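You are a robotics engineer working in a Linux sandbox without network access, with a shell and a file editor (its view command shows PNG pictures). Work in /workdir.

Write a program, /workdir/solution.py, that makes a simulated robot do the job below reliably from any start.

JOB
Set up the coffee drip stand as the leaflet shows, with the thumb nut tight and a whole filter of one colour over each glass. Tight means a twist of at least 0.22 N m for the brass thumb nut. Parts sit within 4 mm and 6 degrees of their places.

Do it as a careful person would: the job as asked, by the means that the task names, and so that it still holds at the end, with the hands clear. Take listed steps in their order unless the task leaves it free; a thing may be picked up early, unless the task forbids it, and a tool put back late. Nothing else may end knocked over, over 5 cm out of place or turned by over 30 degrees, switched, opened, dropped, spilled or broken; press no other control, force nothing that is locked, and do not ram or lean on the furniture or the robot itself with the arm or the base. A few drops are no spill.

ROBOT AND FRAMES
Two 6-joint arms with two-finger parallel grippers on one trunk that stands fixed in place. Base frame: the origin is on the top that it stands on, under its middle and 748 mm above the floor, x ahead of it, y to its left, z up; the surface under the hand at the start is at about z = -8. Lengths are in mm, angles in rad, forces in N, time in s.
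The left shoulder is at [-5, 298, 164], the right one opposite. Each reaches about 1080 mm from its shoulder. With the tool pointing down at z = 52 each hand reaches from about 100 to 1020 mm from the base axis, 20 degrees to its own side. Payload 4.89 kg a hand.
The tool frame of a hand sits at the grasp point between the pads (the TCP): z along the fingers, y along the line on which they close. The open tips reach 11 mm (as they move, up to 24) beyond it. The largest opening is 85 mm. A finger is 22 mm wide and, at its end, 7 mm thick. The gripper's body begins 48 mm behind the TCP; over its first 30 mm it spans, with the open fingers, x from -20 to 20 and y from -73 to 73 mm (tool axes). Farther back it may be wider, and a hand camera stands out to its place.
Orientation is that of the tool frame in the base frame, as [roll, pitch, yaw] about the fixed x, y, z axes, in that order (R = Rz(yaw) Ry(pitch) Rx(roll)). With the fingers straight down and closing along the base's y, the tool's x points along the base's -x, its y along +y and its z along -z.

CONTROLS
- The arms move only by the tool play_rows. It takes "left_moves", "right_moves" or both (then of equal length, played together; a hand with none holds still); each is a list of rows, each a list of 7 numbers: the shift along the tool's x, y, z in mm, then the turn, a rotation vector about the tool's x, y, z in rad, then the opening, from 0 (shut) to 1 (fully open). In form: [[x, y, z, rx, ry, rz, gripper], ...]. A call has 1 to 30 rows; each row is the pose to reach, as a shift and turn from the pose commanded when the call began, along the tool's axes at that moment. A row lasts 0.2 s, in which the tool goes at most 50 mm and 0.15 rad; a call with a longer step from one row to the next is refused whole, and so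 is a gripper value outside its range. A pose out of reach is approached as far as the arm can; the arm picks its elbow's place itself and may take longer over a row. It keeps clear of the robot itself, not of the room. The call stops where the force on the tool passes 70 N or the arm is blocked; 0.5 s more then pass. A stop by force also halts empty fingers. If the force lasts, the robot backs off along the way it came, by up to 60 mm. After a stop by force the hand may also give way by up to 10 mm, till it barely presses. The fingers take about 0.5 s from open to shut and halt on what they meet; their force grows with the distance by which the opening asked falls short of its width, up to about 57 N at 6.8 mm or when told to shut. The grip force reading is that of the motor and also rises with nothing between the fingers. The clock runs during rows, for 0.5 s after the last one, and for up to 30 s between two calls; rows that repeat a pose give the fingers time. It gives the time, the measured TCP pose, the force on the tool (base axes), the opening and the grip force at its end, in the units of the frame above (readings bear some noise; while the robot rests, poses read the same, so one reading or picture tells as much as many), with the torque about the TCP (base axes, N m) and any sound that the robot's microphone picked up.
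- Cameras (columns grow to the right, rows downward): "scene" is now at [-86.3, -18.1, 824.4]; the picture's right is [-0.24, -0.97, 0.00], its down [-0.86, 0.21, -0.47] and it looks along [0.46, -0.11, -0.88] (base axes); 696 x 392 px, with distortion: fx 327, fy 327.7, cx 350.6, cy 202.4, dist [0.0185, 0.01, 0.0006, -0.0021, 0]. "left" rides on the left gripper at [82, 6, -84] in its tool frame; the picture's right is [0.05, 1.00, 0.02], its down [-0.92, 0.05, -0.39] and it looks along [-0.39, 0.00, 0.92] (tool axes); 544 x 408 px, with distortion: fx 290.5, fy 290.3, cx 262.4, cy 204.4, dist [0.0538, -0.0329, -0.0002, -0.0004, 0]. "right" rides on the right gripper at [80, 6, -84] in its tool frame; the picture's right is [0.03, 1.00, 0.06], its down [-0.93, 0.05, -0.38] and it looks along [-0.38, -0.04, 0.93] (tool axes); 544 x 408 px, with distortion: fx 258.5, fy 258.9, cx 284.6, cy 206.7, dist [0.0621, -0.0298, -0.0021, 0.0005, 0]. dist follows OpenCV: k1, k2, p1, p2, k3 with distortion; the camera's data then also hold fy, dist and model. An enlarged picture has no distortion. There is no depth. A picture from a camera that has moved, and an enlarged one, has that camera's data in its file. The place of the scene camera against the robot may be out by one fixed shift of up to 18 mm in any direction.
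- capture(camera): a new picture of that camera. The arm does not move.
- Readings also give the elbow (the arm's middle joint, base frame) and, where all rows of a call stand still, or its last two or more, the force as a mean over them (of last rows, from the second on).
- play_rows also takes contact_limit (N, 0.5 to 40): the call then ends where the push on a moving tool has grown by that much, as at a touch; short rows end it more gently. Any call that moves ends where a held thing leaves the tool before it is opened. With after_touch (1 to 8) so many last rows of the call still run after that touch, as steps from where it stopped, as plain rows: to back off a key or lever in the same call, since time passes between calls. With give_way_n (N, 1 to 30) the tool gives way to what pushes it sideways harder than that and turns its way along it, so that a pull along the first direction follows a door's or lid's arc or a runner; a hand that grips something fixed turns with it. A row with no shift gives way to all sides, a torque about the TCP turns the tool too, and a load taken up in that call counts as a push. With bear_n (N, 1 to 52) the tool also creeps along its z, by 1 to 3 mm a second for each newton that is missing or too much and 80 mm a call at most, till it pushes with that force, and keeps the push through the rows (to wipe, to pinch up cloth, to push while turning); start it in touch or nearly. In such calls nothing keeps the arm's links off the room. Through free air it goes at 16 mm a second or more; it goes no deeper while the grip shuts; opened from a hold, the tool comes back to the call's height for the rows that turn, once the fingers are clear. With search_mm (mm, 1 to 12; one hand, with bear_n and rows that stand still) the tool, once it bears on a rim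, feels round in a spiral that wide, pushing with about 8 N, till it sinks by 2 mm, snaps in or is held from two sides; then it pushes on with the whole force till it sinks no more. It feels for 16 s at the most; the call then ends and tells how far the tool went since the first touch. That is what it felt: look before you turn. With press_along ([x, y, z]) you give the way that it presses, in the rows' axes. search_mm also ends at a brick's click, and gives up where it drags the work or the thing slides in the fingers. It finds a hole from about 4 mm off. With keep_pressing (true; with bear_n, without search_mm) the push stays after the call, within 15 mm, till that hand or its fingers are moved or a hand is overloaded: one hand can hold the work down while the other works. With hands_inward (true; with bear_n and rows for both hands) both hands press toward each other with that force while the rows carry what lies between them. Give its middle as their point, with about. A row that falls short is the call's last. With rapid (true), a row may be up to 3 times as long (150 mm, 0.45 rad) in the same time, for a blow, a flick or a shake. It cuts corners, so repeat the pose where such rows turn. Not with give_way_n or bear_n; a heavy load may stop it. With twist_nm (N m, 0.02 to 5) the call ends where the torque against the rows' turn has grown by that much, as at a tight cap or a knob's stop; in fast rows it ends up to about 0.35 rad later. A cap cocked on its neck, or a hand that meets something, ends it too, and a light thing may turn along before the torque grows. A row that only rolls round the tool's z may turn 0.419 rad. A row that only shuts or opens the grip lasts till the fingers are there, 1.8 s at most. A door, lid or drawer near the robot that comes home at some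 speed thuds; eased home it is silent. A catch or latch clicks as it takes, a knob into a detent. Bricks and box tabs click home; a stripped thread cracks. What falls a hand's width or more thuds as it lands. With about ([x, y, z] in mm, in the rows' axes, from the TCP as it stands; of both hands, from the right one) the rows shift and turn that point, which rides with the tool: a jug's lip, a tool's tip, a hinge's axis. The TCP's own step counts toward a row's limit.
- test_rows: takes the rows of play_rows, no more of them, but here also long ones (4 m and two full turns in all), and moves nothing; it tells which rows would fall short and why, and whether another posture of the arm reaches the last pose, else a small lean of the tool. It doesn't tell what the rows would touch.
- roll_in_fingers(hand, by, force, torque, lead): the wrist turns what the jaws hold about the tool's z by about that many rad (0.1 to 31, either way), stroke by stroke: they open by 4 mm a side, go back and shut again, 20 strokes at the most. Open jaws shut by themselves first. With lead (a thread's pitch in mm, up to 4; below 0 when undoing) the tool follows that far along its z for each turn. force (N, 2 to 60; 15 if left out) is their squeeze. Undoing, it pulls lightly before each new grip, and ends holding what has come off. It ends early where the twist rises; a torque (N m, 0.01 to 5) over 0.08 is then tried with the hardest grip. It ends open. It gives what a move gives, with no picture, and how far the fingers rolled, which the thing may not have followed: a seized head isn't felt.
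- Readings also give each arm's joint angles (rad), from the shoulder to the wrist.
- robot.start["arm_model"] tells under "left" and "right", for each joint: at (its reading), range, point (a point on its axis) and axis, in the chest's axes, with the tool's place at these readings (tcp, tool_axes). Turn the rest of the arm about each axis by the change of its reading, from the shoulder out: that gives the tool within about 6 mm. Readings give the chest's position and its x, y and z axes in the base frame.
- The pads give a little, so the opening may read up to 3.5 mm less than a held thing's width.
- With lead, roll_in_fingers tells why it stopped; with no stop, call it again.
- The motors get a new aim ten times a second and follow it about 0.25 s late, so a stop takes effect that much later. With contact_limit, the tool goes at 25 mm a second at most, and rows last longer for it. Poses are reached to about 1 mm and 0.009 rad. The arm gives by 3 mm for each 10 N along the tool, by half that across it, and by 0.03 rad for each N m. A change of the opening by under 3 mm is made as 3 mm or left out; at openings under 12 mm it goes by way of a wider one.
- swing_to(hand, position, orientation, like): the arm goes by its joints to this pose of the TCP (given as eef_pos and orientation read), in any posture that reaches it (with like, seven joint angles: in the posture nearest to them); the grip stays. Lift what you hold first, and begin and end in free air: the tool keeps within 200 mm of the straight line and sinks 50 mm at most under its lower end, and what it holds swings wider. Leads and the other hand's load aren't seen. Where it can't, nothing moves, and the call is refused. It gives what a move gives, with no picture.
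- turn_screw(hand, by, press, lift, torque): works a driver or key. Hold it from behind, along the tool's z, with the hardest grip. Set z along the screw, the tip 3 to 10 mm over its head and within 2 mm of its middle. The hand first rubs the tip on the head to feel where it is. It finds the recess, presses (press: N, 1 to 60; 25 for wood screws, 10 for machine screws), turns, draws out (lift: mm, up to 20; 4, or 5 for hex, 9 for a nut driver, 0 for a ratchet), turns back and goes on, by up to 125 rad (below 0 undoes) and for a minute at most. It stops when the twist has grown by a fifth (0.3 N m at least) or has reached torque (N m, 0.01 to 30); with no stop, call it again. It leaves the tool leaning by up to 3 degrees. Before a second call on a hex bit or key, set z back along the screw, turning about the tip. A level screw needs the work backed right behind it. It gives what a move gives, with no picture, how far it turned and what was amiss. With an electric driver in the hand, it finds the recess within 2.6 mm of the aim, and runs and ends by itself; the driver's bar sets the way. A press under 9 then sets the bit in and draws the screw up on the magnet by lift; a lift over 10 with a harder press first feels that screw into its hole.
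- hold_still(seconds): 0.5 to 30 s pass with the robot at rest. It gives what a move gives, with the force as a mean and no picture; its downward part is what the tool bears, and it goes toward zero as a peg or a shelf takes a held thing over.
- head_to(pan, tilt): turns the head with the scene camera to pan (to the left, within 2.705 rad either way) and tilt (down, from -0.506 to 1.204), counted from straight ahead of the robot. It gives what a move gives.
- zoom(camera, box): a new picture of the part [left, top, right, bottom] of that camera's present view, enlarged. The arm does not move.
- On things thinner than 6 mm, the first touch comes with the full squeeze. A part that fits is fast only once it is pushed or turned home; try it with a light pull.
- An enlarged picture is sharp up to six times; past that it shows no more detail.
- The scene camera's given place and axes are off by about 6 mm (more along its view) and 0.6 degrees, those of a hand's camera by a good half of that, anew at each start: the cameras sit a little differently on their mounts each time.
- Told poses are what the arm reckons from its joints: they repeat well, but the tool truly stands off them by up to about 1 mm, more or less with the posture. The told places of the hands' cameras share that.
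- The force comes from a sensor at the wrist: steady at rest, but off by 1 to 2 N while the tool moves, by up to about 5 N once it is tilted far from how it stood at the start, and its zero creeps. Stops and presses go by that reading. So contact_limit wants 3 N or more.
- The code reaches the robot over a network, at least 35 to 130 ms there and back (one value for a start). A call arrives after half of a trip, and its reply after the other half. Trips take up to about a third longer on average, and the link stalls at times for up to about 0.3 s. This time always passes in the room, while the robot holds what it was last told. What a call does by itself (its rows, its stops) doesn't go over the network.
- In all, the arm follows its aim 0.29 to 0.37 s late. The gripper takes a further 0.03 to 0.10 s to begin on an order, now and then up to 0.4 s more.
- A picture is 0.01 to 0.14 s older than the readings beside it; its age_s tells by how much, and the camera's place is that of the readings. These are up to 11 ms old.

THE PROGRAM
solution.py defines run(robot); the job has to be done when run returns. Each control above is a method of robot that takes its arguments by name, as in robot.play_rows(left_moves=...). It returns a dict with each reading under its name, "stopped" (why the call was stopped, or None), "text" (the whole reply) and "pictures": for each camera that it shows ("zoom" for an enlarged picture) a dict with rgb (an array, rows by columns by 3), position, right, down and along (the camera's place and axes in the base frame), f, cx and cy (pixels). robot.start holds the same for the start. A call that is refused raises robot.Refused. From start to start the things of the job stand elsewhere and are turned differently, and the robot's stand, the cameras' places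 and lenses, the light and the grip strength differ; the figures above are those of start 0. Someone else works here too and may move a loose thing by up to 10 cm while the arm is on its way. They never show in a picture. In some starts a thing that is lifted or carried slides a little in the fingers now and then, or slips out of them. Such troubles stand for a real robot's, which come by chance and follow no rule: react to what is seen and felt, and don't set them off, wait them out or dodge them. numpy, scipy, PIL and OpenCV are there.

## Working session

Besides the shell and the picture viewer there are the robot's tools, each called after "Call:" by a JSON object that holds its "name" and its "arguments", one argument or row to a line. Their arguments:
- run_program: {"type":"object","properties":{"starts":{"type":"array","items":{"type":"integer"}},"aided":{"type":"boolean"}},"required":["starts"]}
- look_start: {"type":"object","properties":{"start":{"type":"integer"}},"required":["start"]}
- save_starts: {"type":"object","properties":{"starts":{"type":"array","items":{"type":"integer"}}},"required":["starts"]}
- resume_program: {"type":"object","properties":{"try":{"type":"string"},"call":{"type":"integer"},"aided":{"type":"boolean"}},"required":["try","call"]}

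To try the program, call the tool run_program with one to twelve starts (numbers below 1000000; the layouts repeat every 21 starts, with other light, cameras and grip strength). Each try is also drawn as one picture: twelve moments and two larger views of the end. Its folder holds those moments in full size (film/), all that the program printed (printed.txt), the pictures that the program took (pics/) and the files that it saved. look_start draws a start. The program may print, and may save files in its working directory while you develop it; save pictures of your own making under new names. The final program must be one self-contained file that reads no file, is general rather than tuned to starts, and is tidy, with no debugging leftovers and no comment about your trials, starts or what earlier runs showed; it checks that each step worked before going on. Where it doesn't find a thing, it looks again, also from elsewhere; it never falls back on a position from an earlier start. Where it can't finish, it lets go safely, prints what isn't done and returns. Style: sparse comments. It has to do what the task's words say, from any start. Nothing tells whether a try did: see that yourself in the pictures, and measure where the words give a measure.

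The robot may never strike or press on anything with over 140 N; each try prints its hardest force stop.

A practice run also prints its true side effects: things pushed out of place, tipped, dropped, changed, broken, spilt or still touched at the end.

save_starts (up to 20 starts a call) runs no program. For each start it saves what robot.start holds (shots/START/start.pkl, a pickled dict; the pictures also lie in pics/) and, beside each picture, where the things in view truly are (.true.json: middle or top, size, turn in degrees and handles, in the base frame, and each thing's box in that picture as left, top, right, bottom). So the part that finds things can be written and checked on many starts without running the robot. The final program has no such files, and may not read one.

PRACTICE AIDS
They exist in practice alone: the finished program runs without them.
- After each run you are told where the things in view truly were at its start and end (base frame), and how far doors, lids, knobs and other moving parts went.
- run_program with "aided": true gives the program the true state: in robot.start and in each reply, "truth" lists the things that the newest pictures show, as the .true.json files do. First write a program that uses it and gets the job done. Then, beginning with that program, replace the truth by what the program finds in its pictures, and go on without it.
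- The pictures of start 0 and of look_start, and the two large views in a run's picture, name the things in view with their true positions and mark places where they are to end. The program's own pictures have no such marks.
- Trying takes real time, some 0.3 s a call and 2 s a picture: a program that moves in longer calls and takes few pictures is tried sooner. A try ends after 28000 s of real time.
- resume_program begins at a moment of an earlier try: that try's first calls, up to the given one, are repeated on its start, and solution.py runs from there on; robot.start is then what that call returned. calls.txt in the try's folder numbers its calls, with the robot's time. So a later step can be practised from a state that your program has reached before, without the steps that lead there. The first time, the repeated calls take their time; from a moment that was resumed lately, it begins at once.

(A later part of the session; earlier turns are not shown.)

```bash
cd /workdir; cat dev/p1_shapes.py
```

```text
"""Sets up the coffee drip stand: glasses, bridge, thumb nut, then the filters part by part."""

from collections import namedtuple
from contextlib import suppress
from functools import cached_property, lru_cache
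from itertools import chain, islice

import cv2
import numpy as np
from scipy.spatial.transform import Rotation


class Trouble(Exception):
    """A step did not work."""


class NoWay(Trouble):
    """An arm has no clear way to where it should go."""


# ---------------------------------------------------------------- geometry

DOWN = np.diag([-1.0, 1.0, -1.0, 1.0])
UP = np.array([0.0, 0.0, 1.0])
inverse = np.linalg.inv


def frame(turn=(0, 0, 0), place=(0, 0, 0)):
    pose = np.eye(4)
    pose[:3, :3] = cv2.Rodrigues(np.array(turn, float))[0]
    pose[:3, 3] = place
    return pose


def shift(x, y, z):
    return frame(place=(x, y, z))


def spin(angle):
    return frame((0, 0, angle))


def pitch(angle):
    return frame((0, angle, 0))


def apply(pose, points):
    return np.asarray(points) @ pose[:3, :3].T + pose[:3, 3]


def turn_of(pose):
    return Rotation.from_matrix(pose[..., :3, :3]).as_rotvec()


def heading_of(pose):
    return np.arctan2(pose[1, 0], pose[0, 0])


def tilt_of(pose):
    return np.arccos(np.clip(pose[2, 2], -1, 1))


def norm(vectors):
    return np.linalg.norm(vectors, axis=-1)


def unit(vectors):
    return vectors / np.maximum(norm(vectors), 1e-9)[..., None]


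def dot(a, b):
    return np.sum(a * b, axis=-1)


def wrap(angle):
    return (angle + np.pi) % (2 * np.pi) - np.pi


def circle(count):
    return np.arange(count) * 2 * np.pi / count


def ring(count):
    return np.c_[np.cos(circle(count)), np.sin(circle(count)), np.zeros(count)]


def swing(start, end):
    """Rotation vector of the shortest turn from one direction to another."""
    axis = np.cross(start, end)
    return unit(axis) * np.arctan2(norm(axis), start @ end)


# ---------------------------------------------------------------- shapes

VOID, BODY, DARK, TRIM = range(4)

# An upright prism: a rectangle of half sides hx, hy about (x, 0), grown by a radius r0..r1.
Slab = namedtuple("Slab", "z0 z1 r0 r1 stuff x hx hy", defaults=(BODY, 0, 0, 0))

# Measures of the kit at scale 1, from the middle of each thing's underside.
SPAN = 78
SHAPES = {
    "base": [Slab(0, 22, 13, 13, BODY, 0, 117, 42), Slab(22, 111.5, 2, 2, BODY, 0, 25.8, 13),
             Slab(111.5, 135.5, 3.8, 3.8, TRIM)]
    + [slab for side in (-1, 1) for slab in (Slab(17, 22, 25.6, 25.6, VOID, side * SPAN),
                                             Slab(16, 17, 25.6, 25.6, DARK, side * SPAN))],
    "bridge": [Slab(0, 12, 1, 1, BODY, 0, 46, 21), Slab(0, 12, 4.5, 4.5, VOID)]
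    + [Slab(0, 12, r, r, stuff, side * x) for side in (-1, 1)
       for r, stuff, x in ((41.8, BODY, SPAN), (28, VOID, SPAN), (3.4, VOID, 20))],
    "glass": [Slab(0, 75, 24.1, 28.9), Slab(7.5, 75, 21.6, 26.2, VOID)],
    "nut": [Slab(0, 4.5, 8, 8, TRIM), Slab(4.5, 15, 14.8, 14.8, TRIM), Slab(15, 16, 14.8, 14.8),
            Slab(0, 16, 4.2, 4.2, VOID)],
    "saucer": [Slab(0, 7, 25, 26.5), Slab(7, 8, 39, 39), Slab(8, 18, 29.5, 29.5),
               Slab(8, 14, 26.3, 26.3, VOID), Slab(14, 18, 26.3, 27.7, VOID)],
    "chamber": [Slab(0, 49, 25.4, 25.5), Slab(49, 50, 26.7, 26.7), Slab(15, 50, 23.3, 23.3, VOID),
                Slab(3, 15, 23.3, 23.3, DARK)],
    "press": [Slab(0, 1.5, 20, 22.2), Slab(1.5, 2.7, 22.2, 22.2), Slab(2.7, 13, 3.5, 3.5), Slab(13, 27, 6.5, 6.5)],
    "lid": [Slab(0, 7, 21, 22.5), Slab(7, 8, 28.5, 28.5), Slab(8, 13.5, 28.5, 7),
            Slab(13.5, 26, 7, 7, DARK), Slab(26, 28, 7, 5, DARK)],
    "panel": [Slab(0, 0.6, 7, 7, DARK, 0, 74, 27.5), Slab(0.6, 1.2, 9.3, 9.3, DARK),
              Slab(0.6, 1.2, 24.3, 24.3, BODY, 48.7), Slab(0.6, 1.2, 24.3, 24.3, DARK, -48.7)],
    "leaflet": [Slab(z, z + 30, 1, 1, BODY, 97 + z / 4, 97 - z / 4, 210) for z in range(0, 270, 30)],
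    "trunk": [Slab(-20, 210, 50, 50, BODY, -80, 80), Slab(210, 900, 35, 35, BODY, -90, 85)],
    "floor": [Slab(-300, 0, 2000, 2000)],
    "foot": [Slab(-20, 40, 80, 80), Slab(40, 235, 66, 66)],
}

# Where the leaflet carries its panel "from above"; the panel's x points to the disc of its colour.
PANEL_ON_LEAFLET = shift(22, -100, 44) @ pitch(-1.08)

# The gold lettering on the front of the post.
LABEL = np.array([(x, -15, z) for x in range(-18, 19, 3) for z in range(60, 77, 4)])

# Width between the pads, heights for the fingertips, and the most that the hand should lean.
Grip = namedtuple("Grip", "width heights lean")
GRIPS = {
    "glass": Grip(57, (50,), 0.95), "bridge": Grip(45, (2.5,), 0.5), "nut": Grip(29, (6.5,), 0.65),
    "saucer": Grip(58.6, (10,), 0.65), "chamber": Grip(51, (29,), 0.65), "press": Grip(13, (18, 5), 0.25),
    "lid": Grip(14, (15.5,), 0.65),
}

# Height of a part's underside on the stand; how far above that it can first touch, and when it counts as in.
Seat = namedtuple("Seat", "height depth slack")
SEATS = {
    "glass": Seat(17.5, 5, 2.2), "bridge": Seat(112, 24, 15), "nut": Seat(132.5, 3.6, 0.8),
    "saucer": Seat(118, 6, 3), "chamber": Seat(126, 10, 4), "press": Seat(141.3, 35, 4), "lid": Seat(170, 6, 3),
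}
THREAD, TIGHT = 8.5, 0.35

# Tilts in degrees at which a toppled part comes to rest.
TOPPLED = {"glass": 86, "nut": 90, "chamber": 89, "press": 123}


def slab_offsets(slab, points):
    """How far points lie outside a slab's wall, and outside its ends."""
    x, y, z = points[..., 0] - slab.x, points[..., 1], points[..., 2]
    if slab.hx:
        x, y = np.maximum(abs(x) - slab.hx, 0), np.maximum(abs(y) - slab.hy, 0)
    radius = slab.r0 if slab.r0 == slab.r1 else np.interp(z, (slab.z0, slab.z1), (slab.r0, slab.r1))
    return np.sqrt(x * x + y * y) - radius, np.maximum(slab.z0 - z, z - slab.z1)


def slab_outline(slab, z, radius, spacing):
    """Points round a slab at one height, with their outward directions."""
    count = 4 * max(1, round(radius * np.pi / 2 / spacing))
    angles = circle(count) + np.pi / count
    outward = [np.c_[np.cos(angles), np.sin(angles)]]
    half = np.array([slab.hx, slab.hy])
    core = [np.sign(outward[0]) * half]
    for normal in np.array([(1, 0), (-1, 0), (0, 1), (0, -1)]):
        along = abs(normal[::-1]) * half
        steps = np.linspace(-1, 1, int(2 * along.sum() / spacing))
        core.append(normal * half + steps[:, None] * along)
        outward.append(np.tile(normal, (len(steps), 1)))
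    core, outward = (np.pad(np.vstack(rows), ((0, 0), (0, 1))) for rows in (core, outward))
    return core + radius * outward + (slab.x, 0, z), outward


def stuff_at(shape, points):
    stuff = np.full(points.shape[:-1], VOID, np.uint8)
    heights = np.ascontiguousarray(points[..., 2])
    for slab in shape:
        level = (heights >= slab.z0) & (heights <= slab.z1)
        level[level] = slab_offsets(slab, points[level])[0] < 0
        stuff[level] = slab.stuff
    return stuff


@lru_cache
def creases(shape):
    """Points on a shape's level edges, each with the way along the edge and the way into free air."""
    spacing = max(abs(slab.x) + slab.hx + slab.r1 for slab in shape) ** 0.5 / 1.6
    angles = circle(8)[:, None] + np.pi / 8
    rows = []
    for slab in shape:
        for z, radius in ((slab.z0, slab.r0), (slab.z1, slab.r1)):
            points, outward = slab_outline(slab, z, radius, min(spacing, 1 + radius + slab.hx))
            probes = np.cos(angles) * outward[:, None] + np.sin(angles) * UP
            free = stuff_at(shape, points[:, None] + 0.5 * probes) == VOID
            airward = unit(np.sum(probes * free[..., None], axis=1))
            rows.append(np.stack([points, np.cross(UP, outward), airward], 1)[free.sum(1) % 4 > 0])
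    return np.vstack(rows)


def flanks(shape, eye):
    """As creases, for the lines where a shape's walls turn away from an eye."""
    rows = [np.empty((0, 3, 3))]
    for slab in shape:
        rise, growth = slab.z1 - slab.z0, slab.r1 - slab.r0
        shares = np.linspace(0, 1, int(rise / 5) + 2)[1:-1, None]
        for centre in {(slab.x + i * slab.hx, j * slab.hy, slab.z0) for i in (-1, 1) for j in (-1, 1)}:
            away = eye - centre
            ratio = (slab.r0 + growth * away[2] / rise) / max(norm(away[:2]), 1e-6)
            if slab.stuff == VOID or abs(ratio) >= 1:
                continue
            for angle in np.arctan2(away[1], away[0]) + np.arccos(ratio) * np.array([-1, 1]):
                outward = np.array([np.cos(angle), np.sin(angle), 0])
                along = rise * UP + growth * outward
                points = centre + slab.r0 * outward + shares * along
                rows.append(np.stack(np.broadcast_arrays(points, unit(along), outward), 1))
    return np.vstack(rows)


class Thing:
    def __init__(self, kind, colour=None, pose=None, scale=1.0, shape=None):
        self.kind, self.colour, self.pose, self.scale = kind, colour, pose, scale
        self.shape = tuple(shape or SHAPES[kind])

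    def __str__(self):
        return f"{self.colour} {self.kind}"

    def at(self, pose):
        return Thing(self.kind, self.colour, pose, self.scale, self.shape)

    @property
    def height(self):
        return self.scale * max(slab.z1 for slab in self.shape)

    @property
    def radius(self):
        return self.scale * max(abs(s.x) + s.hx + max(s.r0, s.r1) for s in self.shape)

    @property
    def middle(self):
        return apply(self.pose, (0, 0, self.height / 2))

    @property
    def toppled(self):
        return self.kind in TOPPLED and tilt_of(self.pose) > 0.8

    def hull(self, pose=None):
        return apply(self.pose if pose is None else pose, self.scale * creases(self.shape)[:, 0])

    def moved(self, turn=(0, 0, 0), offset=0):
        """The thing turned about its middle and shifted."""
        return self.at(frame(turn, self.middle + offset) @ shift(*-self.middle) @ self.pose)

    def resting(self, tilt):
        """Its poses on a floor at z = 0 with a tilt in degrees, for all headings that look different."""
        headings = circle(16) if tilt % 180 else circle(32)[:16] if self.shape[0].hx else [0]
        pose = pitch(np.radians(tilt)) @ shift(0, 0, -self.height / 2)
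        return [shift(0, 0, -self.hull(pose)[:, 2].min()) @ spin(heading) @ pose for heading in headings]

    def local(self, points):
        return apply(inverse(self.pose), points) / self.scale

    def distance(self, points):
        local = self.local(points)
        nearest = np.inf
        for slab in self.shape:
            wall, end = slab_offsets(slab, local)
            if slab.stuff == VOID:
                nearest = np.maximum(nearest, np.minimum(-wall, local[..., 2] - slab.z0))
            else:
                outside = np.hypot(np.maximum(wall, 0), np.maximum(end, 0))
                nearest = np.minimum(nearest, outside + np.minimum(np.maximum(wall, end), 0))
        return nearest * self.scale

    def stuff_before(self, eye, points):
        """What the lines of sight from an eye meet first on their way to the points."""
        eye = self.local(eye)
        rays = self.local(points) - eye + 1e-9
        box = np.array([[-self.radius, -self.radius, 0], [self.radius, self.radius, self.height]])
        crossings = (box[:, None] / self.scale - eye) / rays
        enter, leave = crossings.min(0).max(1), np.minimum(crossings.max(0).min(1), 1)
        through = enter < leave
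        shares = np.linspace(enter[through] + 1e-5, leave[through] - 1e-5, 48, dtype=np.float32).T
        passed = stuff_at(self.shape, np.float32(eye) + shares[..., None] * np.float32(rays[through, None]))
        stuff = np.full(len(rays), VOID)
        stuff[through] = passed[np.arange(len(passed)), np.argmax(passed != VOID, axis=1)]
        return stuff

    def edges(self, eye):
        """Points on the edges that face an eye, and their directions, in the shape's own frame."""
        rows = np.vstack([creases(self.shape), flanks(self.shape, self.local(eye))])
        beside = apply(self.pose, self.scale * (rows[:, 0] + 0.3 * rows[:, 2]))
        rows = rows[self.stuff_before(eye, beside) == VOID]
        return rows[:, 0], rows[:, 1]
```

```bash
cd /workdir; cat dev/p2_vision.py
```

```text
# ---------------------------------------------------------------- pictures

# Hue in degrees and saturation, each from and to.
COLOURS = {"red": (-25, 12, 0.48, 2), "wooden": (8, 31, 0.2, 0.72), "brass": (30, 64, 0.28, 2),
           "green": (115, 171, 0.3, 2), "clear": (-99, 999, -1, 0.45)}

# How far a fit may shift (mm) and turn (rad) a thing about x, y and z, and change its scale.
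SLIDING = (20, 20, 0.5, 1e-4, 1e-4, 0.2, 1e-5)
LOOSE = (20, 20, 5, 0.3, 0.3, 0.3, 1e-5)
HELD = (3, 3, 3, 0.05, 0.05, 0.05, 1e-5)
UNMEASURED = (20, 20, 10, 1e-4, 1e-4, 0.2, 0.06)

TABLE_SPOTS = np.array([(x, y, 0) for x in range(100, 520, 20) for y in range(-460, 461, 20)])
SEARCH_SPOTS = np.array([(x, y, 0) for x in range(-60, 600, 100) for y in range(-750, 751, 100)])
WHOLE = (0, 0, 1, 1)

# Scores from which a sighting is worth a closer look, bears out an earlier one, and is believed by itself.
FAINT, STILL, SURE = 0.3, 0.4, 0.48
Sighting = namedtuple("Sighting", "score thing")


def likeliest(*sightings):
    return max(sightings, key=lambda found: found.score)


def camera_frame(picture):
    pose = np.eye(4)
    axes = np.column_stack([picture["right"], picture["down"], picture["along"]])
    pose[:3, :3] = Rotation.from_matrix(axes).as_matrix()
    pose[:3, 3] = picture["position"]
    return pose


def patch_of(reach, step):
    marks = np.arange(-reach, reach + 1, step)
    return np.array([(x, y, 0) for x in marks for y in marks])


def sample(image, pixels):
    pixels = np.float32(pixels)
    return cv2.remap(image, pixels[..., 0], pixels[..., 1], cv2.INTER_LINEAR)


def doubled(directions):
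    """Directions in the picture with their angle doubled, so that opposite ones are alike."""
    x, y = directions[..., 0], directions[..., 1]
    return np.stack([x * x - y * y, 2 * x * y], -1)


class Camera:
    def __init__(self, robot, name, picture, carrier):
        self.robot, self.name = robot, name
        self.mount = inverse(carrier) @ camera_frame(picture)
        self.focal, self.centre = picture["f"], np.array([picture["cx"], picture["cy"]])
        self.size = np.array(picture["rgb"].shape[1::-1])
        self.correction = np.eye(4)
        self.table_colours = np.full((1, 3), 128.0)

    def view(self, carrier, points=None, box=None, balls=None):
        """An enlarged picture of the points, or of a box given in shares of the whole view."""
        if box is None:
            local = apply(inverse(carrier @ self.mount), points)
            pixels = self.centre + self.focal * local[:, :2] / np.maximum(local[:, 2:], 20)
            low = np.clip(pixels.min(0) - 12, 0, self.size - 80)
            high = np.clip(pixels.max(0) + 12, low + 80, self.size)
        else:
            low, high = np.reshape(box, (2, 2)) * self.size
        reply = self.robot.zoom(camera=self.name, box=[int(v) for v in (*low, *high)])
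        return self.develop(reply["pictures"]["zoom"], balls)

    def develop(self, picture, balls):
        centre = np.array([picture["cx"], picture["cy"]]) - 0.5
        view = View(self, np.asarray(picture["rgb"]), camera_frame(picture), picture["f"], centre, balls)
        columns, rows = view.project(TABLE_SPOTS[view.shows(TABLE_SPOTS)]).astype(int).T
        self.table_colours = np.vstack([self.table_colours, view.rgb[rows, columns]])
        return view

    def white(self):
        brightness = self.table_colours.min(1)
        return np.median(self.table_colours[brightness >= np.percentile(brightness, 65)], axis=0)


class View:
    def __init__(self, camera, rgb, told, focal, centre, balls):
        self.camera, self.rgb, self.told = camera, rgb, told
        self.focal, self.centre, self.balls = focal, centre, balls
        self.masks = {}

    @property
    def pose(self):
        return self.told @ self.camera.correction

    @property
    def eye(self):
        return self.pose[:3, 3]

    def project(self, points):
        local = (points - self.eye) @ self.pose[:3, :3]
        return self.centre + self.focal * local[..., :2] / np.maximum(local[..., 2:], 1)

    def rays(self, pixels):
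        flat = (pixels - self.centre) / self.focal
        return flat @ self.pose[:3, :2].T + self.pose[:3, 2]

    def at_height(self, pixels, height):
        rays = self.rays(pixels)
        return self.eye + rays * (height - self.eye[2]) / rays[..., 2:]

    def grain(self, points):
        """Millimetres to a pixel at the points."""
        return np.maximum((points - self.eye) @ self.pose[:3, 2], 1) / self.focal

    def shows(self, points, others=()):
        """Which points lie in the picture, hidden neither by the hand nor by other things."""
        pixels = self.project(points)
        shown = np.all((pixels > 2) & (pixels < np.array(self.rgb.shape[1::-1]) - 3), axis=1)
        if self.balls is not None:
            centres = self.balls[:, :3] - self.eye
            along = unit(points - self.eye) @ centres.T
            passing = dot(centres, centres) - along ** 2 < self.balls[:, 3] ** 2
            shown &= ~np.any(passing & (along > 40) & (along < norm(points - self.eye)[:, None]), axis=1)
        for other in others:
            shown[shown] = other.stuff_before(self.eye, points[shown] + 0.7 * UP) == VOID
        return shown

    @cached_property
    def halved(self):
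        return View(self.camera, cv2.pyrDown(self.rgb), self.told, self.focal / 2, self.centre / 2, self.balls)

    def coarsened(self, point, grain):
        fine = self.grain(point) * 1.5 < grain and len(self.rgb) > 50
        return self.halved.coarsened(point, grain) if fine else self

    @cached_property
    def contrast(self):
        """Each pixel's squared gradient, with its direction doubled."""
        levels = np.log(cv2.GaussianBlur(np.float32(self.rgb), (0, 0), 0.8) + 40)
        slopes = np.stack([cv2.Scharr(levels, -1, *order, scale=1 / 32) for order in ((1, 0), (0, 1))], -1)
        return doubled(slopes).sum(2)

    def mask(self, colour):
        """1 where the picture has the colour, -1 where it has another, 0 where shade or glare hides it."""
        if colour not in self.masks:
            balanced = np.float32(cv2.GaussianBlur(self.rgb, (0, 0), 0.8) / self.camera.white())
            hue, saturation, value = cv2.split(cv2.cvtColor(balanced, cv2.COLOR_RGB2HSV))
            hue = (hue + 60) % 360 - 60
            first, last, palest, deepest = COLOURS[colour]
            inside = np.min([(hue - first) / 5, (last - hue) / 5, (saturation - palest) / 0.1,
                             (deepest - saturation) / 0.1], axis=0)
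            if colour == "brass":
                inside = np.maximum(inside, np.where(saturation < palest + 0.1, 10 * (value - 1.08), -1))
            lit = np.clip((value - 0.06) / 0.16, 0, 1) * ((inside > 0) | (value < 1.2))
            self.masks[colour] = np.clip(2 * inside, -1, 1) * lit
        return self.masks[colour]

    def tint(self, colour, points):
        return sample(self.mask(colour), self.project(points)[None])[0]

    def outline(self, thing, others):
        """The thing's edges that this view shows."""
        points, along = thing.edges(self.eye)
        shown = self.shows(apply(thing.pose, thing.scale * points), others)
        return points[shown], along[shown]

    def trace(self, thing, outline, offset=0):
        """An outline's points in the room and in the picture, their normals there, and their weights."""
        points = apply(thing.pose, thing.scale * outline[0]) + offset
        pixels = self.project(points)
        along = self.project(points + outline[1] @ thing.pose[:3, :3].T) - pixels
        return points, pixels, unit(along)[:, ::-1] * (1, -1), np.minimum(norm(along) * self.grain(points), 1)

    def nearest_edges(self, pixels, normals, spread):
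        """How far along each normal the likeliest edge lies, in pixels, and how distinct it is."""
        reach = int(2.5 * spread) + 2
        steps = np.arange(-reach, reach + 1)
        profiles = sample(self.contrast, pixels[:, None] + steps[:, None] * normals[:, None])
        profiles = np.sqrt(np.maximum(dot(profiles, doubled(normals)[:, None]), 0))
        before, peak, after = profiles[:, :-2], profiles[:, 1:-1], profiles[:, 2:]
        places = steps[1:-1] + 0.5 * (after - before) / np.maximum(2 * peak - before - after, 1e-6)
        distinct = (peak >= np.maximum(before, after)) * peak ** 2 / (peak ** 2 + 0.04 ** 2)
        best = np.arange(len(pixels)), np.argmax(distinct * np.exp(-0.5 * (places / spread) ** 2), axis=1)
        return np.clip(places[best], -reach, reach), distinct[best]


def colour_probes(view, thing, pixels, normals, others):
    """Pixels beside an outline, weighted up where the thing's colour is due and down where it is not."""
    beside = max(2.5, 1.6 / view.grain(thing.middle))
    probes = np.vstack([pixels[::2] + beside * normals[::2], pixels[1::2] - beside * normals[1::2]])
    far = view.eye + 3000 * view.rays(probes)
    stuff = thing.stuff_before(view.eye, far)
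    plain = view.shows(far, [other for other in others if other.colour == thing.colour])
    due, dark = stuff == BODY, (stuff == DARK) & plain
    outside = (stuff == VOID) & plain & (thing.colour != "clear")
    return probes, due / max(due.sum(), 1) - outside / max(outside.sum(), 10) - dark / max(2 * dark.sum(), 10)


def match(thing, view, reach, others=(), taken=()):
    """Slides a thing sideways, by up to the reach, to where its outline and colour suit the view best."""
    middle = thing.middle
    view = view.coarsened(middle, max(1.3, thing.radius / 30))
    _, pixels, normals, weights = view.trace(thing, view.outline(thing, others))
    if len(pixels) < 15:
        return Sighting(0.0, thing)
    probes, shares = colour_probes(view, thing, pixels, normals, others)
    pixels, probes = np.rint(pixels).astype(int), np.rint(probes).astype(int)
    low, high = (extreme(np.vstack([pixels, probes]), axis=0) for extreme in (np.min, np.max))
    template = np.zeros((*(high - low + 1)[::-1], 3), np.float32)
    np.add.at(template[..., :2], tuple((pixels - low).T[::-1]), doubled(normals) * (weights / weights.sum())[:, None])
    np.add.at(template[..., 2], tuple((probes - low).T[::-1]), shares / 2)
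    margin = int(reach / view.grain(middle))
    grid = np.dstack(np.meshgrid(*(np.arange(a - margin, b + margin + 1) for a, b in zip(low, high))))
    contrast = sample(view.contrast, grid)
    patch = np.dstack([contrast / (norm(contrast)[..., None] + 0.05 ** 2), sample(view.mask(thing.colour), grid)])
    scores = cv2.matchTemplate(patch, template, cv2.TM_CCORR)
    for other in taken:
        centre = view.project(other.middle) - view.project(middle) + margin
        cv2.circle(scores, [int(v) for v in centre], int(25 / view.grain(middle)), -1, cv2.FILLED)
    _, score, _, place = cv2.minMaxLoc(scores)
    offset = view.at_height(view.project(middle) + place - margin, middle[2]) - middle
    return Sighting(score / 2, thing.moved(offset=offset))


def agreement(thing, view, others, tolerance=0.6):
    """How well a view bears out a thing's outline and colour, from 0 to 1."""
    view = view.coarsened(thing.middle, tolerance / 2)
    _, pixels, normals, weights = view.trace(thing, view.outline(thing, others))
    if len(pixels) < 15:
        return 0.0
    spread = max(1.0, tolerance / view.grain(thing.middle))
    misses, distinct = view.nearest_edges(pixels, normals, spread)
    probes, shares = colour_probes(view, thing, pixels, normals, others)
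    votes = sample(view.mask(thing.colour), probes[None])[0] * shares
    colour = min(1 + votes[votes < 0].sum(), 4 * votes[(shares > 0) & (votes > 0)].sum())
    hits = weights * distinct * np.exp(-0.5 * (misses / spread) ** 2)
    edges = hits.sum() / weights.sum()
    if thing.toppled:
        # Half of such an outline is found at any corner, so the faintest side counts.
        sides = unit(pixels - view.project(thing.middle)) @ ring(8)[:, :2].T > 0.85
        edges = min(edges, 1.4 * np.min((hits @ sides + 0.4) / (weights @ sides + 1)))
    agreement.last = edges, colour  # DEV
    return edges * np.clip(1.5 * colour - 0.2, 0, 1)


def fit(thing, views, freedom, others=(), reach=6, cameras=()):
    """Draws a thing's edges onto those in the views, and with that corrects the mounts of any cameras given.

    Each view may also be out by a small offset of its own, which starts from a match within the reach.
    """
    start, middle = thing, thing.middle
    matches = {view: match(thing, view, reach, others) for view in views if view.shows(thing.hull()).mean() > 0.3}
    least = max([0.1] + [0.6 * found.score for found in matches.values()])
    views = [view for view, found in matches.items() if found.score > least]
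    if not views:
        return Sighting(0.0, thing)
    corrections = [camera.correction for camera in cameras]
    doubts = np.r_[freedom, [0.5] * 3 * len(views), [4, 4, 7, 0.007, 0.007, 0.007] * len(cameras)]
    values = np.zeros(len(doubts))
    first_mount = 7 + 3 * len(views)
    offsets, mounts = values[7:first_mount].reshape(-1, 3), values[first_mount:].reshape(-1, 6)
    offsets[:] = [matches[view].thing.middle - middle for view in views]
    for stage, spread in enumerate(np.geomspace(max(2.0, thing.radius / 25), 0.4, 9)):
        if stage % 4 == 0:
            outlines = [view.outline(thing.moved(offset=offset), others) for view, offset in zip(views, offsets)]
        stiffness, pull = np.diag(doubts ** -2.0), -values / doubts ** 2
        for k, view in enumerate(views):
            view = view.coarsened(middle, spread / 2)
            points, pixels, normals, weights = view.trace(thing, outlines[k], offsets[k])
            if not len(points):
                continue
            grain = view.grain(middle)
            misses, distinct = view.nearest_edges(pixels, normals, max(1.0, spread / grain))
            weights *= distinct / (1 + (misses / max(0.7, 0.7 * spread / grain)) ** 2) / (spread + grain) ** 2
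            across = unit(np.cross(view.rays(pixels + normals[:, ::-1] * (-1, 1)), points - view.eye))
            slopes = np.zeros((len(points), len(values)))
            slopes[:, :7] = np.c_[across, np.cross(points - thing.middle, across),
                                  dot(points - thing.pose[:3, 3], across)]
            slopes[:, 7 + 3 * k:10 + 3 * k] = across
            if view.camera in cameras:
                column = first_mount + 6 * cameras.index(view.camera)
                moves = np.stack([across, np.cross(points - view.eye, across)], 1)
                slopes[:, column:column + 6] = -(moves @ view.pose[:3, :3]).reshape(-1, 6)
            stiffness += slopes.T * weights @ slopes
            pull += slopes.T @ (weights * misses * view.grain(points))
        values += np.linalg.solve(stiffness, pull)
        thing = start.moved(values[3:6], values[:3])
        thing.scale *= 1 + values[6]
        for camera, correction, mount in zip(cameras, corrections, mounts):
            camera.correction = correction @ frame(mount[3:], mount[:3])
    scores = [agreement(thing.moved(offset=offset), view, others) / (1 + (norm(offset) / 5) ** 4)
              for view, offset in zip(views, offsets)]
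    fit.last = views, offsets, scores  # DEV
    return Sighting(np.mean(scores) / (1 + (values[2] / 18) ** 4), thing)


def refine(thing, views, freedom, others=()):
    """The best of several fits that begin at and about a thing's supposed pose."""
    found = likeliest(*(fit(thing, views, freedom, others, reach) for reach in (0, 6)))
    if found.score > 0.75:
        return found
    starts = [thing.moved(offset=2.5 * way) for way in ring(5)]
    if freedom in (LOOSE, HELD):
        starts += [found.thing.moved(0.25 * way) for way in ring(5)]
    return likeliest(found, *(fit(start, views, freedom, others, 0) for start in starts))


def search(thing, views, spots, stances, freedom, others=()):
    """The best sighting of a thing that rests, in one of the stances, in the 100 mm square about any of the spots."""
    screens = [other for other in others if other.kind in ("leaflet", "base")]
    around = thing.at(stances[0]).middle + patch_of(np.clip(thing.radius + 20, 55, 100), 6)

    def in_sight(found, view):
        return view.shows(found.hull(), screens).mean() > (0.97 if found.toppled else 0.8)

    matches = []
    for view in views:
        for spot in spots[view.shows(spots)]:
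            if np.sum(view.tint(thing.colour, spot + around) > 0.3) > thing.radius / 4:
                for stance in stances:
                    score, found = match(thing.at(shift(*spot) @ stance), view, 72, screens, others)
                    if score > 0.25 and in_sight(found, view):
                        matches.append(Sighting(agreement(found, view, (), 2.0) if found.toppled else score, found))
    leads = []
    for _, found in sorted(matches, key=lambda found: -found.score):
        if len(leads) < 5 and sum(norm(found.middle - lead.middle) < 25 for lead in leads) < 2:
            leads.append(found)
    sightings = [fit(lead, [view for view in views if in_sight(lead, view)], freedom, screens, 8) for lead in leads]
    sightings = [found for found in sightings
                 if all(other.distance(found.thing.hull()).min() > -8 for other in others)]
    search.last = len(matches), sightings  # DEV
    return likeliest(Sighting(0.0, thing), *sightings)
```

```bash
cd /workdir; cat dev/p3_arm.py; cat dev/rec.py dev/build.sh dev/vlib.py dev/summ.py dev/mont.py dev/resume.py
```

```text
# ---------------------------------------------------------------- arms

UPPER_ARM, FOREARM, WRIST_OFFSET, KNUCKLE, TOOL = 425, 392, 134, 100, 242
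SHOULDER_RADIUS = 90
WIDEST = 85.0
TWIST_RANGE = 2.9


def tip_reach(opening):
    """How far the fingertips reach beyond the TCP."""
    return np.sqrt(57.15 ** 2 - (opening / 2 - 5) ** 2) - 33.1


def hand_balls(opening):
    """The hand as rows of x, y, z and radius in the tool frame."""
    half, tip = opening / 2, tip_reach(opening)
    finger = [(x, half + 3.5, tip - 3.5, 4) for x in (-7.5, 0, 7.5)]
    finger += [(x, half + 7 + k * k / 2, tip - 13 - 9 * k, 7.5 + k) for x in (-4, 4) for k in range(4)]
    finger += [(x, half + 9, tip - 46, 10) for x in (-10, 10)]
    finger += list(np.linspace((0, half + 23, tip - 55, 14), (0, 57, -68 - 0.28 * opening, 14), 4))
    finger += [(0, 18, -72, 22)]
    body = [(0, 0, z, 42) for z in (-125, -160, -200)]
    body += [(0, 0, -TOOL, 58), (82, 0, -103, 25), (55, 0, -115, 14), (-42, 0, -106, 26)]
    return np.vstack([finger, np.multiply(finger, (1, -1, 1, 1)), body])


def straight(start, end, count=24):
    change = inverse(start) @ end
    turn = turn_of(change)
    return np.array([start @ frame(turn * k, change[:3, 3] * k) for k in np.linspace(0, 1, count)])


def paced(path, step):
    """Poses for successive rows along a path, easing in and out."""
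    changes = inverse(path[:-1]) @ path[1:]
    turns = turn_of(changes)
    costs = np.maximum(norm(changes[:, :3, 3]) / step, norm(turns) / min(0.135, step / 150))
    marks = np.r_[0, np.cumsum(costs + 1e-9)]
    count = int(np.ceil(marks[-1])) + 1
    speeds = np.r_[0.5, np.ones(count - 2), 0.5]
    places = np.interp(np.cumsum(speeds) / speeds.sum() * marks[-1], marks, np.arange(len(path)))
    poses = []
    for place in places:
        k = min(int(place), len(changes) - 1)
        poses.append(path[k] @ frame(turns[k] * (place - k), changes[k, :3, 3] * (place - k)))
    return np.array(poses)


class Arm:
    def __init__(self, robot, side):
        self.robot, self.side = robot, side
        self.sign = 1 if side == "left" else -1
        start = robot.start
        self.foot = np.add(start["chest position"], start["arm_model"][side]["point"][0])
        self.read(start)
        self.opening = min(self.gap, WIDEST)
        self.load = self.hold = self.taken_at = None
        self.camera = Camera(robot, side, start["pictures"][side], self.pose)
        self.calibrated = False
        self.rests = np.array([self.from_polar([self.sign * bearing, 520, 340, 0, 0, -0.3 * self.sign])
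                               for bearing in np.linspace(1.25, -1.25, 11)])

    def read(self, reply):
        turn = Rotation.from_euler("xyz", reply[f"{self.side}_orientation"]).as_rotvec()
        self.pose = frame(turn, reply[f"{self.side}_eef_pos"])
        self.gap = reply[f"{self.side}_finger_gap"]
        self.squeeze = reply[f"{self.side}_finger_force"]
        self.force = np.array(reply[f"{self.side}_force"])
        self.torque = np.array(reply[f"{self.side}_wrist_torque"])

    def posture(self, poses):
        """For tool poses: the margin to the limits of reach, the wrist's twist and balls round the links."""
        tcp, axis, back = poses[:, :3, 3] - self.foot, poses[:, :3, 2], poses[:, :3, 0]
        wrist = tcp - TOOL * axis
        radius = norm(wrist[:, :2])
        azimuth = np.arctan2(wrist[:, 1], wrist[:, 0])
        azimuth += self.sign * np.arcsin(np.minimum(WRIST_OFFSET / radius, 1))
        ahead = np.c_[np.cos(azimuth), np.sin(azimuth), 0 * azimuth]
        across = np.cross(UP, ahead)
        inward = -self.sign * across
        knuckle = unit(np.cross(axis, across))
        twist = np.arctan2(dot(np.cross(knuckle, back), axis), -dot(knuckle, back))
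        joint = wrist - KNUCKLE * knuckle
        end = joint - WRIST_OFFSET * inward
        span = norm(end)
        bend = np.clip((span ** 2 + UPPER_ARM ** 2 - FOREARM ** 2) / (2 * span * UPPER_ARM), -1, 1)
        rise = np.arctan2(end[:, 2], dot(end, ahead)) + np.arccos(bend)
        elbow = UPPER_ARM * (np.cos(rise)[:, None] * ahead + np.sin(rise)[:, None] * UP)

        def from_shoulder(point):
            return norm(point - np.clip(dot(point, inward), 0, 140)[:, None] * inward)

        margin = np.min([span - 162, 795 - span, radius - 215, 100 * (TWIST_RANGE - abs(twist)),
                         100 * (2.8 - abs(azimuth)), 200 * (0.85 - abs(dot(axis, across))),
                         from_shoulder(tcp - 60 * axis) - 158,
                         from_shoulder(tcp + 85 * back - 100 * axis) - 105], axis=0)
        links = [joint] + [end + k * (elbow - end) for k in (0, 0.2, 0.4, 0.7, 1)]
        links += [elbow + WRIST_OFFSET * inward, WRIST_OFFSET * inward]
        return margin, twist, np.stack(links, 1) + self.foot

    def twist(self, pose):
        return self.posture(pose[None])[1][0]

    def limbs(self, pose):
        """The upper arm, the forearm and the hand, as things for the other arm to keep off."""
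        links = self.posture(pose[None])[2][0]
        spans = (links[7], links[6]), (links[5], links[1]), apply(pose, [(0, 0, -40), (0, 0, -TOOL)])
        return [Thing("link", pose=frame(swing(UP, unit(b - a)), a), shape=[Slab(-85, norm(b - a) + 65, 108, 108)])
                for a, b in spans]

    def clearance(self, poses, things, opening, with_load=True):
        """Least distance from the arm to the things, for each pose."""
        balls = hand_balls(opening)
        if self.load and with_load:
            balls = np.vstack([balls, np.pad(self.load.hull(self.hold), ((0, 0), (0, 1)))])
        links = self.posture(poses)[2]
        centres = np.einsum("nij,kj->nki", poses[:, :3, :3], balls[:, :3]) + poses[:, None, :3, 3]
        centres = np.concatenate([centres, links[:, :-1]], 1)
        radii = np.r_[balls[:, 3], np.full(links.shape[1] - 1, 58)]
        gaps = np.full(centres.shape[:2], 100.0)
        for thing in things:
            near = norm(centres - thing.middle) - radii < 1.6 * thing.radius + thing.height / 2 + 50
            gaps[near] = np.minimum(gaps[near], thing.distance(centres[near]) - radii[near.nonzero()[1]])
            # The shoulder sweeps so low round the foot that it can meet a tall part.
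            if thing.kind in GRIPS and thing.hull()[:, 2].max() > self.foot[2] - SHOULDER_RADIUS:
                beside = norm(links[:, -1, :2] - thing.middle[:2]) - thing.radius - SHOULDER_RADIUS / 2
                gaps = np.minimum(gaps, beside[:, None])
        return gaps.min(1)

    def moves(self, changes):
        return {f"{self.side}_moves": np.c_[changes, np.full(len(changes), self.opening / WIDEST)].tolist()}

    def changes_to(self, poses):
        """Shifts and turns to as many of the poses as one call can take."""
        changes = inverse(self.pose) @ poses[:30]
        turns = turn_of(changes)
        return np.c_[changes[:, :3, 3], turns][:np.argmax(np.r_[norm(turns[:-1]) > 2.9, True]) + 1]

    def can_follow(self, poses):
        return "fall short" not in self.robot.test_rows(**self.moves(self.changes_to(poses)))["text"]

    def send(self, changes, **options):
        """Plays rows of shifts and turns at the present opening. Returns why that ended early, or None."""
        try:
            reply = self.robot.play_rows(**self.moves(changes), **options)
        except self.robot.Refused as refusal:
            raise Trouble(f"the {self.side} arm refused a move: {refusal}") from refusal
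        self.read(reply)
        return reply["stopped"]

    def is_off(self, pose, distance, angle):
        error = inverse(pose) @ self.pose
        return norm(error[:3, 3]) > distance or norm(turn_of(error)) > angle

    def play(self, poses, **options):
        """Goes through poses, one a row. Returns whether a touch ended that, if it was asked to feel for one."""
        while len(poses):
            changes = self.changes_to(poses)
            goal, poses = poses[len(changes) - 1], poses[len(changes):]
            stop = self.send(changes, **options)
            if stop and "contact_limit" in options:
                return True
            if not stop and self.is_off(goal, 5, 0.012):
                stop = self.send(np.zeros((1, 6)))
            if stop or self.is_off(goal, 15, 0.06):
                raise Trouble(f"the {self.side} arm did not get there: {stop or 'it fell short'}")
        return False

    def line(self, goal, step=25.0, **options):
        return self.play(paced(straight(self.pose, goal), step), **options)

    def rise(self, height, step=25.0):
        self.line(shift(0, 0, height) @ self.pose, step)

    def roll(self, angle, step, **options):
        count = int(abs(angle) / step) + 1
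        return self.send(np.outer(np.arange(1, count + 1), [0, 0, 0, 0, 0, angle / count]), **options)

    def open_to(self, opening):
        self.opening = float(np.clip(opening, 0, WIDEST))
        self.send(np.zeros((1, 6)))

    def holds(self, width):
        return self.squeeze > 6 and abs(self.gap + 1 - width) < 3

    def polar(self, pose):
        """A pose as the wrist's bearing and distance from the foot, the height, the lean and the twist."""
        wrist = apply(pose, (0, 0, -TOOL)) - self.foot
        bearing = np.arctan2(wrist[1], wrist[0])
        level = spin(-bearing) @ pose @ DOWN
        lean = swing(UP, level[:3, 2])
        about = self.twist(pose) + 0.4 * self.sign
        twist = about + wrap(heading_of(frame(-lean) @ level) - about)
        return np.array([bearing, norm(wrist[:2]), pose[2, 3], lean[0], lean[1], twist])

    def from_polar(self, values):
        bearing, radius, height, lean_x, lean_y, twist = values
        pose = spin(bearing) @ frame((lean_x, lean_y, 0), (radius, 0, 0)) @ spin(twist) @ DOWN
        pose[:3, 3] += self.foot + TOOL * pose[:3, 2]
        pose[2, 3] = height
        return pose

    def routes(self, goal, things, opening):
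        """Ways round the foot to a pose: the lowest that keep well clear of the things, then the narrow ones."""
        ends = self.polar(self.pose), self.polar(goal)
        lanes, narrow = [(0, 2000), (340, 680), (290, 310)], []
        for height in np.arange(min(ends[0][2], ends[1][2]), 480, 30):
            for lane in tuple(lanes):
                vias = [np.r_[end[0], np.clip(end[1], *lane), max(end[2], height), end[3:]] for end in ends]
                values = np.vstack([np.linspace(ends[0], vias[0], 12), np.linspace(*vias, 45),
                                    np.linspace(vias[1], ends[1], 12)])
                path = np.array([self.from_polar(v) for v in values])
                margin = self.posture(path)[0]
                if margin.min() < min(0, margin[0], margin[-1]) - 3:
                    continue
                gaps = self.clearance(path, things, opening)
                wanted = np.min([gaps[k] - 3 + 0.15 * norm(path[:, :3, 3] - path[k, :3, 3])
                                 for k in (0, -1)], axis=0)
                slack = np.min(gaps - np.minimum(wanted, 25))
                if slack >= 0:
                    lanes.remove(lane)
                    yield path
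                elif slack > -12:
                    narrow.append((slack, path))
        yield from (path for _, path in sorted(narrow, key=lambda way: -way[0])[:2])

    def travel(self, goals, things, opening=None):
        """Goes to the first of the goals to which there is a clear way."""
        opening = self.opening if opening is None else min(opening, WIDEST)
        ways = (paced(path, 36.0 if self.load else 44.0)
                for goal in goals for path in self.routes(goal, things, max(opening, self.gap)))
        first = next(ways, None)
        if first is None:
            raise NoWay(f"there is no clear way for the {self.side} arm")
        self.opening = opening
        self.play(next(filter(self.can_follow, chain([first], islice(ways, 12))), first))

    def look(self, points=None, box=None):
        balls = hand_balls(self.gap)
        balls[:, :3] = apply(self.pose, balls[:, :3])
        return self.camera.view(self.pose, points, box, balls)


import pickle as _pk, sys as _sys, time as _time
class Recorder:
    """dev only: logs all calls and replies"""
    def __init__(s, robot):
        s._r=robot; s.start=robot.start; s.Refused=robot.Refused; s.n=0; s.truth={}; s.t0=_time.time(); s.tag=''; s.t=0
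        s.f=open('log.txt','w'); s._note(robot.start); s._dump('start',{},robot.start,[])
    def _note(s,rep):
        gl=[t for t in rep.get('truth') or [] if t['name']=='tasting glass']
        for t in rep.get('truth') or []:
            if t['name']!='tasting glass': s.truth[t['name']]=t
        s.glasses=gl
    def _dump(s,name,kw,rep,stack):
        rep=dict(rep); rep['pictures']={c:{k:v for k,v in p.items() if k!='rgb'} for c,p in rep.get('pictures',{}).items()}
        with open('calls.pkl','ab') as f: _pk.dump(dict(n=s.n,name=name,kw=kw,rep=rep,stack=stack,tag=s.tag),f)
    def __getattr__(s,name):
        def call(**kw):
            f=_sys._getframe(1); stack=[]
            while f and f.f_code.co_name!='run': stack.append(f.f_code.co_name); f=f.f_back
            rep=getattr(s._r,name)(**kw); s.n+=1; s._note(rep); s._dump(name,kw,rep,stack); s.t=rep.get('t',s.t)
            h=kw.get('hand') or ('left' if 'left_moves' in kw else 'right' if 'right_moves' in kw else None)
            line=f"{s.n} t={s.t} real={_time.time()-s.t0:.0f} {name} {'<'.join(stack[:4])} [{s.tag}] { {k:(len(v) if 'moves' in k else v) for k,v in kw.items()} }"
            if h and h+'_eef_pos' in rep: line+=f" {rep[h+'_eef_pos']} gap {rep[h+'_finger_gap']} sq {rep[h+'_finger_force']} F{rep[h+'_force']} T{rep[h+'_wrist_torque']}"
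            ex={k:v for k,v in rep.items() if not k.startswith(('left_','right_','chest','head','left joints','right joints','stopped in')) and k not in('text','truth','pictures','t','taken') and v}
            print(line,ex or '',file=s.f,flush=True)
            return rep
        return call
def note(part,found,least):
    t=found.thing; who=_sys._getframe(2).f_code.co_name
    if who=='is_still_there': who=_sys._getframe(3).f_code.co_name+'?'
    if t.pose is None: print(f'  {who} {part} none'); return
    print(f"  {who} {part} {found.score:.2f}{'' if found.score>least else ' LOW'} {t.middle.round(1)} tilt {np.degrees(tilt_of(t.pose)):.0f}",'' if part.pose is None else f'd {(t.middle-part.middle).round(1)}')
np.set_printoptions(suppress=True)
_run=run
def run(robot):
    import contextlib, traceback
    with open('out.txt','w',buffering=1) as f, contextlib.redirect_stdout(f):
        try: _run(Recorder(robot))
        except Exception: traceback.print_exc(file=f); print('CRASH',file=_sys.stderr)
#!/bin/bash
# build.sh dev|final
cd /workdir/dev
if [ "$1" = final ]; then cat p1_shapes.py p2_vision.py p3_arm.py p4_job.py | grep -v '# DEV$' > ../solution.py
else cat p1_shapes.py p2_vision.py p3_arm.py p4_job.py rec.py > ../solution.py; fi
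python3 -m py_compile ../solution.py && wc -l ../solution.py
import sys,time; sys.path.insert(0,'/workdir/dev')
from data import *
from mont import mont
for _f in ('p1_shapes','p2_vision','p3_arm'): exec(compile(open(f'/workdir/dev/{_f}.py').read(),f'/workdir/dev/{_f}.py','exec'))
np.set_printoptions(suppress=True,precision=2,linewidth=200)
AIDED=['011_start6','011_start7','011_start12','011_start17']+['012_start%d'%s for s in (2,5,8,13,16,18,19)]
def pose_of(r,s): return frame(Rotation.from_euler('xyz',r[s+'_orientation']).as_rotvec(),r[s+'_eef_pos'])
class Run:
    def __init__(s,name):
        s.name=name; s.C=calls(name); s.start=s.C[0]['rep']
        s.cams={c:Camera(s,c,s.start['pictures'][c],pose_of(s.start,c) if c!='scene' else np.eye(4)) for c in ('left','right','scene')}
        s.Z=[c for c in s.C if c['name']=='zoom']
        s.scale=next((t['size'][0]/260 for c in s.C for t in c['rep'].get('truth') or [] if t['name']=='phin stand base'),1)
        try:
            cal=pickle.load(open(f'/workdir/dev/cal/{name}.pkl','rb')); s.scale=cal['scale']; s.base=Thing('base','wooden',cal['base'],s.scale)
            for c in ('left','right'): s.cams[c].correction=cal[c]; s.cams[c].table_colours=cal[c+'w']
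        except FileNotFoundError: pass
    def view(s,c):
        if isinstance(c,int): c=next(z for z in s.Z if z['n']==c)
        cam=c['kw']['camera']; p=dict(c['rep']['pictures']['zoom'],rgb=rgb(c['file'])); b=None
        if cam!='scene':
            b=hand_balls(c['state'][cam+'_finger_gap']); b[:,:3]=apply(pose_of(c['state'],cam),b[:,:3])
        v=s.cams[cam].develop(p,b); v.call=c
        return v
    def views(s,tag): return [s.view(c) for c in s.Z if c['tag'].startswith(tag)]
    def truth(s,c):
        out=[]
        for t in c['rep'].get('truth') or []:
            w=t['name'].split(); kind=w[-1]
            if kind not in GRIPS and kind!='base': continue
            th=Thing(kind,{'phin':'wooden','filter':'wooden','tasting':'clear'}.get(w[0],w[0]),None,s.scale)
            th.pose=shift(*t['centre'])@spin(np.radians(t['yaw']))@shift(0,0,-th.height/2); th.q=t; out.append(th)
        return out
def draw(view,things,others=(),k=1,offset=0,crop=None):
    im=cv2.resize(view.rgb[...,::-1],None,fx=k,fy=k,interpolation=cv2.INTER_CUBIC)
    for t in things:
        o=view.outline(t,[x for x in others if x is not t])
        if not len(o[0]): continue
        px=(view.trace(t,o,offset)[1]+.5)*k-.5
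        for p in px: cv2.circle(im,tuple((p*8).round().astype(int).tolist()),8,(255,255,0),-1,cv2.LINE_AA,3)
    if crop:
        c=view.project(things[0].middle)*k; r=(things[0].radius*1.3+things[0].height*.3)/view.grain(things[0].middle)*k; z=crop/2/r
        im=cv2.warpAffine(im,np.float32([[z,0,crop/2-c[0]*z],[0,z,crop/2-c[1]*z]]),(crop,crop))
    return im
def recal(R):
    """calibrates an unaided run's cameras from its recorded views"""
    import re
    if hasattr(R,'base'): return
    out=open(f'/workdir/runs/{R.name}/out.txt').read()
    first=list(__import__('itertools').takewhile(lambda c:'calibrate' not in c['stack'],R.Z))
    views=[R.view(c) for c in first if c['kw']['camera']!='scene']
    base=Thing('base','wooden'); m=re.search(r'calibrated \w+ \S+ (\S+) \[(.*)\]',out); p=np.array(m.group(2).split(),float)
    st=likeliest(*(search(base,[v],p[None]*(1,1,0),base.resting(0),UNMEASURED) for v in views)).thing; fr=UNMEASURED
    cal={}
    for side in ('left','right'):
        vs=[R.view(c) for c in R.Z if c['stack'][2:3]==['calibrate'] and c['kw']['camera']==side][:6]
        if vs:
            for reach in (20,6): sc,st=fit(st,vs,fr,(),reach,[R.cams[side]])
            fr=SLIDING
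        cal[side]=R.cams[side].correction; cal[side+'w']=R.cams[side].table_colours
    R.scale=cal['scale']=st.scale; cal['base']=st.pose; R.base=st
    pickle.dump(cal,open(f'/workdir/dev/cal/{R.name}.pkl','wb'))
def first_survey(R):
    out=[]
    for c in R.Z:
        if 'survey' in c['stack']:
            if c['kw']['camera']=='scene': break
            out.append(R.view(c))
    return out
"""summ.py PREFIX: condensed view of runs/PREFIX*/out.txt"""
import sys,glob,re
for d in sorted(glob.glob(f'/workdir/runs/{sys.argv[1]}*'),key=lambda d:int(d.split('start')[1])):
    L=open(d+'/out.txt').read().splitlines(); last=open(d+'/log.txt').read().splitlines()[-1].split()
    sits=[[float(x) for x in re.findall(r'-?\d+\.\d*',l)] for l in L if l.startswith('  sits')]
    T=[float(l.split()[-1]) for l in L if l.startswith('  tight')]
    print('==',d.split('/')[-1],*last[:3],'| cal',[l.split()[2] for l in L if l.startswith('calibrated')],'strokes',sum('stroke' in l for l in L),'tight',len(T),round(sum(T[-8:])/8,2),'drops',[l.split()[4] for l in L if l.startswith('  touch') and l.split()[4]!='0.0'],'maxlean',max([l.split()[3] for l in L if l.startswith('  grip')],default=0),'|',L[-1][:150])
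    head=''; touches=[]
    for l in L[:-1]:
        w=l.split()
        if not w: continue
        if w[0]=='touch': touches.append(w[2]+('' if w[1]=='True' else 'n')); continue
        if touches and not w[0].startswith('feel'):
            if len(touches)>1 or ('bridge' in head and float(touches[0].strip('n'))>3): print('   ',head,'touches',*touches)
            touches=[]
        if re.match(r'\d+ t=',l): head=l; continue
        m=re.search(r' (\d\.\d\d)( LOW)? \[',l)
        if l.startswith(('leaflet','calibrated')) or 'by_feet' in l or 'stroke' in l or w[0]=='tight': continue
        if w[0]=='sits':
            x=[float(v) for v in re.findall(r'-?\d+\.\d*',l)]
            if (x[0]**2+x[1]**2)**.5>2.2 or abs(x[2])>3 or x[3]>.07: print('   ',head,l)
        elif w[0]=='grip':
            if w[-1]!='0' or float(w[7])<12: print('   ',head,l)
        elif not m or float(m.group(1))<.55: print('   ',head.split(' ')[0],l[:130].strip())
import cv2,numpy as np,sys
def mont(ims,cols,out='/workdir/m.png',scale=1,labels=None):
    ims=[cv2.imread(i) if isinstance(i,str) else i for i in ims]
    ims=[np.ascontiguousarray(cv2.cvtColor(i,cv2.COLOR_GRAY2BGR) if i.ndim==2 else i) for i in ims]
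    if scale!=1: ims=[cv2.resize(i,None,fx=scale,fy=scale,interpolation=cv2.INTER_AREA if scale<1 else cv2.INTER_CUBIC) for i in ims]
    h=max(i.shape[0] for i in ims);w=max(i.shape[1] for i in ims)
    rows=(len(ims)+cols-1)//cols
    M=np.zeros((rows*h,cols*w,3),np.uint8)
    for k,i in enumerate(ims):
        y,x=k//cols*h,k%cols*w
        M[y:y+i.shape[0],x:x+i.shape[1]]=i
        if labels:
            cv2.putText(M,str(labels[k]),(x+3,y+13),0,0.42,(0,0,0),3); cv2.putText(M,str(labels[k]),(x+3,y+13),0,0.42,(0,255,255),1)
    cv2.imwrite(out,M)
if __name__=='__main__':
    mont(sys.argv[3:],int(sys.argv[1]),scale=float(sys.argv[2]))
"""resume.py RUN NDONE [NSTOP]: builds a dev solution that continues RUN with the first NDONE parts seated"""
from vlib import *
import re,base64,subprocess
exec(open('p4_job.py').read())
R=Run(sys.argv[1]); recal(R); n=int(sys.argv[2]); stop=int(sys.argv[3]) if len(sys.argv)>3 else 12
out=open(f'/workdir/runs/{R.name}/out.txt').read()
st=dict(R.start); st['pictures']={k:dict(p,rgb=p['rgb'].shape) for k,p in st['pictures'].items()}
g=np.array(re.findall(r'  inspect (?:clear glass|green saucer) \S+ \[(.*?)\].*\n  sits',out)[0 if n<5 else -1].split(),float)
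pose=R.base.pose@spin(np.pi*((g-R.base.middle)@R.base.pose[:3,0]<0))
leaf=np.array(re.search(r'leaflet \S+ \S+ \[(.*)\]',out).group(1).split(),float)
S=dict(start=st,base=pose.tolist(),scale=float(R.scale),leaf=leaf.tolist(),cal={c:R.cams[c].correction.tolist() for c in ('left','right')})
subprocess.run(['./build.sh','dev'])
open('../solution.py','a').write(f'''
def _run(robot):
    import base64
    S=_pk.loads(base64.b64decode({base64.b64encode(pickle.dumps(S))!r}))
    for p in S['start']['pictures'].values(): p['rgb']=np.zeros(p['rgb'])
    robot.start=S['start']; job=Job(robot); now=robot.hold_still(seconds=.5)
    for a in job.arms: a.read(now); a.opening=min(a.gap,85); a.calibrated=True; a.camera.correction=np.array(S['cal'][a.side])
    job.arm=min(job.arms,key=lambda arm: arm.sign*arm.pose[1,3])
    job.scene=Camera(robot,'scene',robot.capture(camera='scene')['pictures']['scene'],np.eye(4))
    job.base.pose=np.array(S['base']); job.fixtures.append(Thing('leaflet',pose=shift(*S['leaf'],0)))
    for p in (job.base,*job.parts): p.scale=S['scale']
    for p in job.parts[:{n}]: p.pose=shift(0,0,-THREAD*(p.kind=='nut'))@p.seat; p.seated=True
    try:
        for p in job.parts[{n}:{stop}]: job.install(p)
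        print('done')
    except Trouble as e: print('stopped',e)
    finally: job.withdraw()
''')
```

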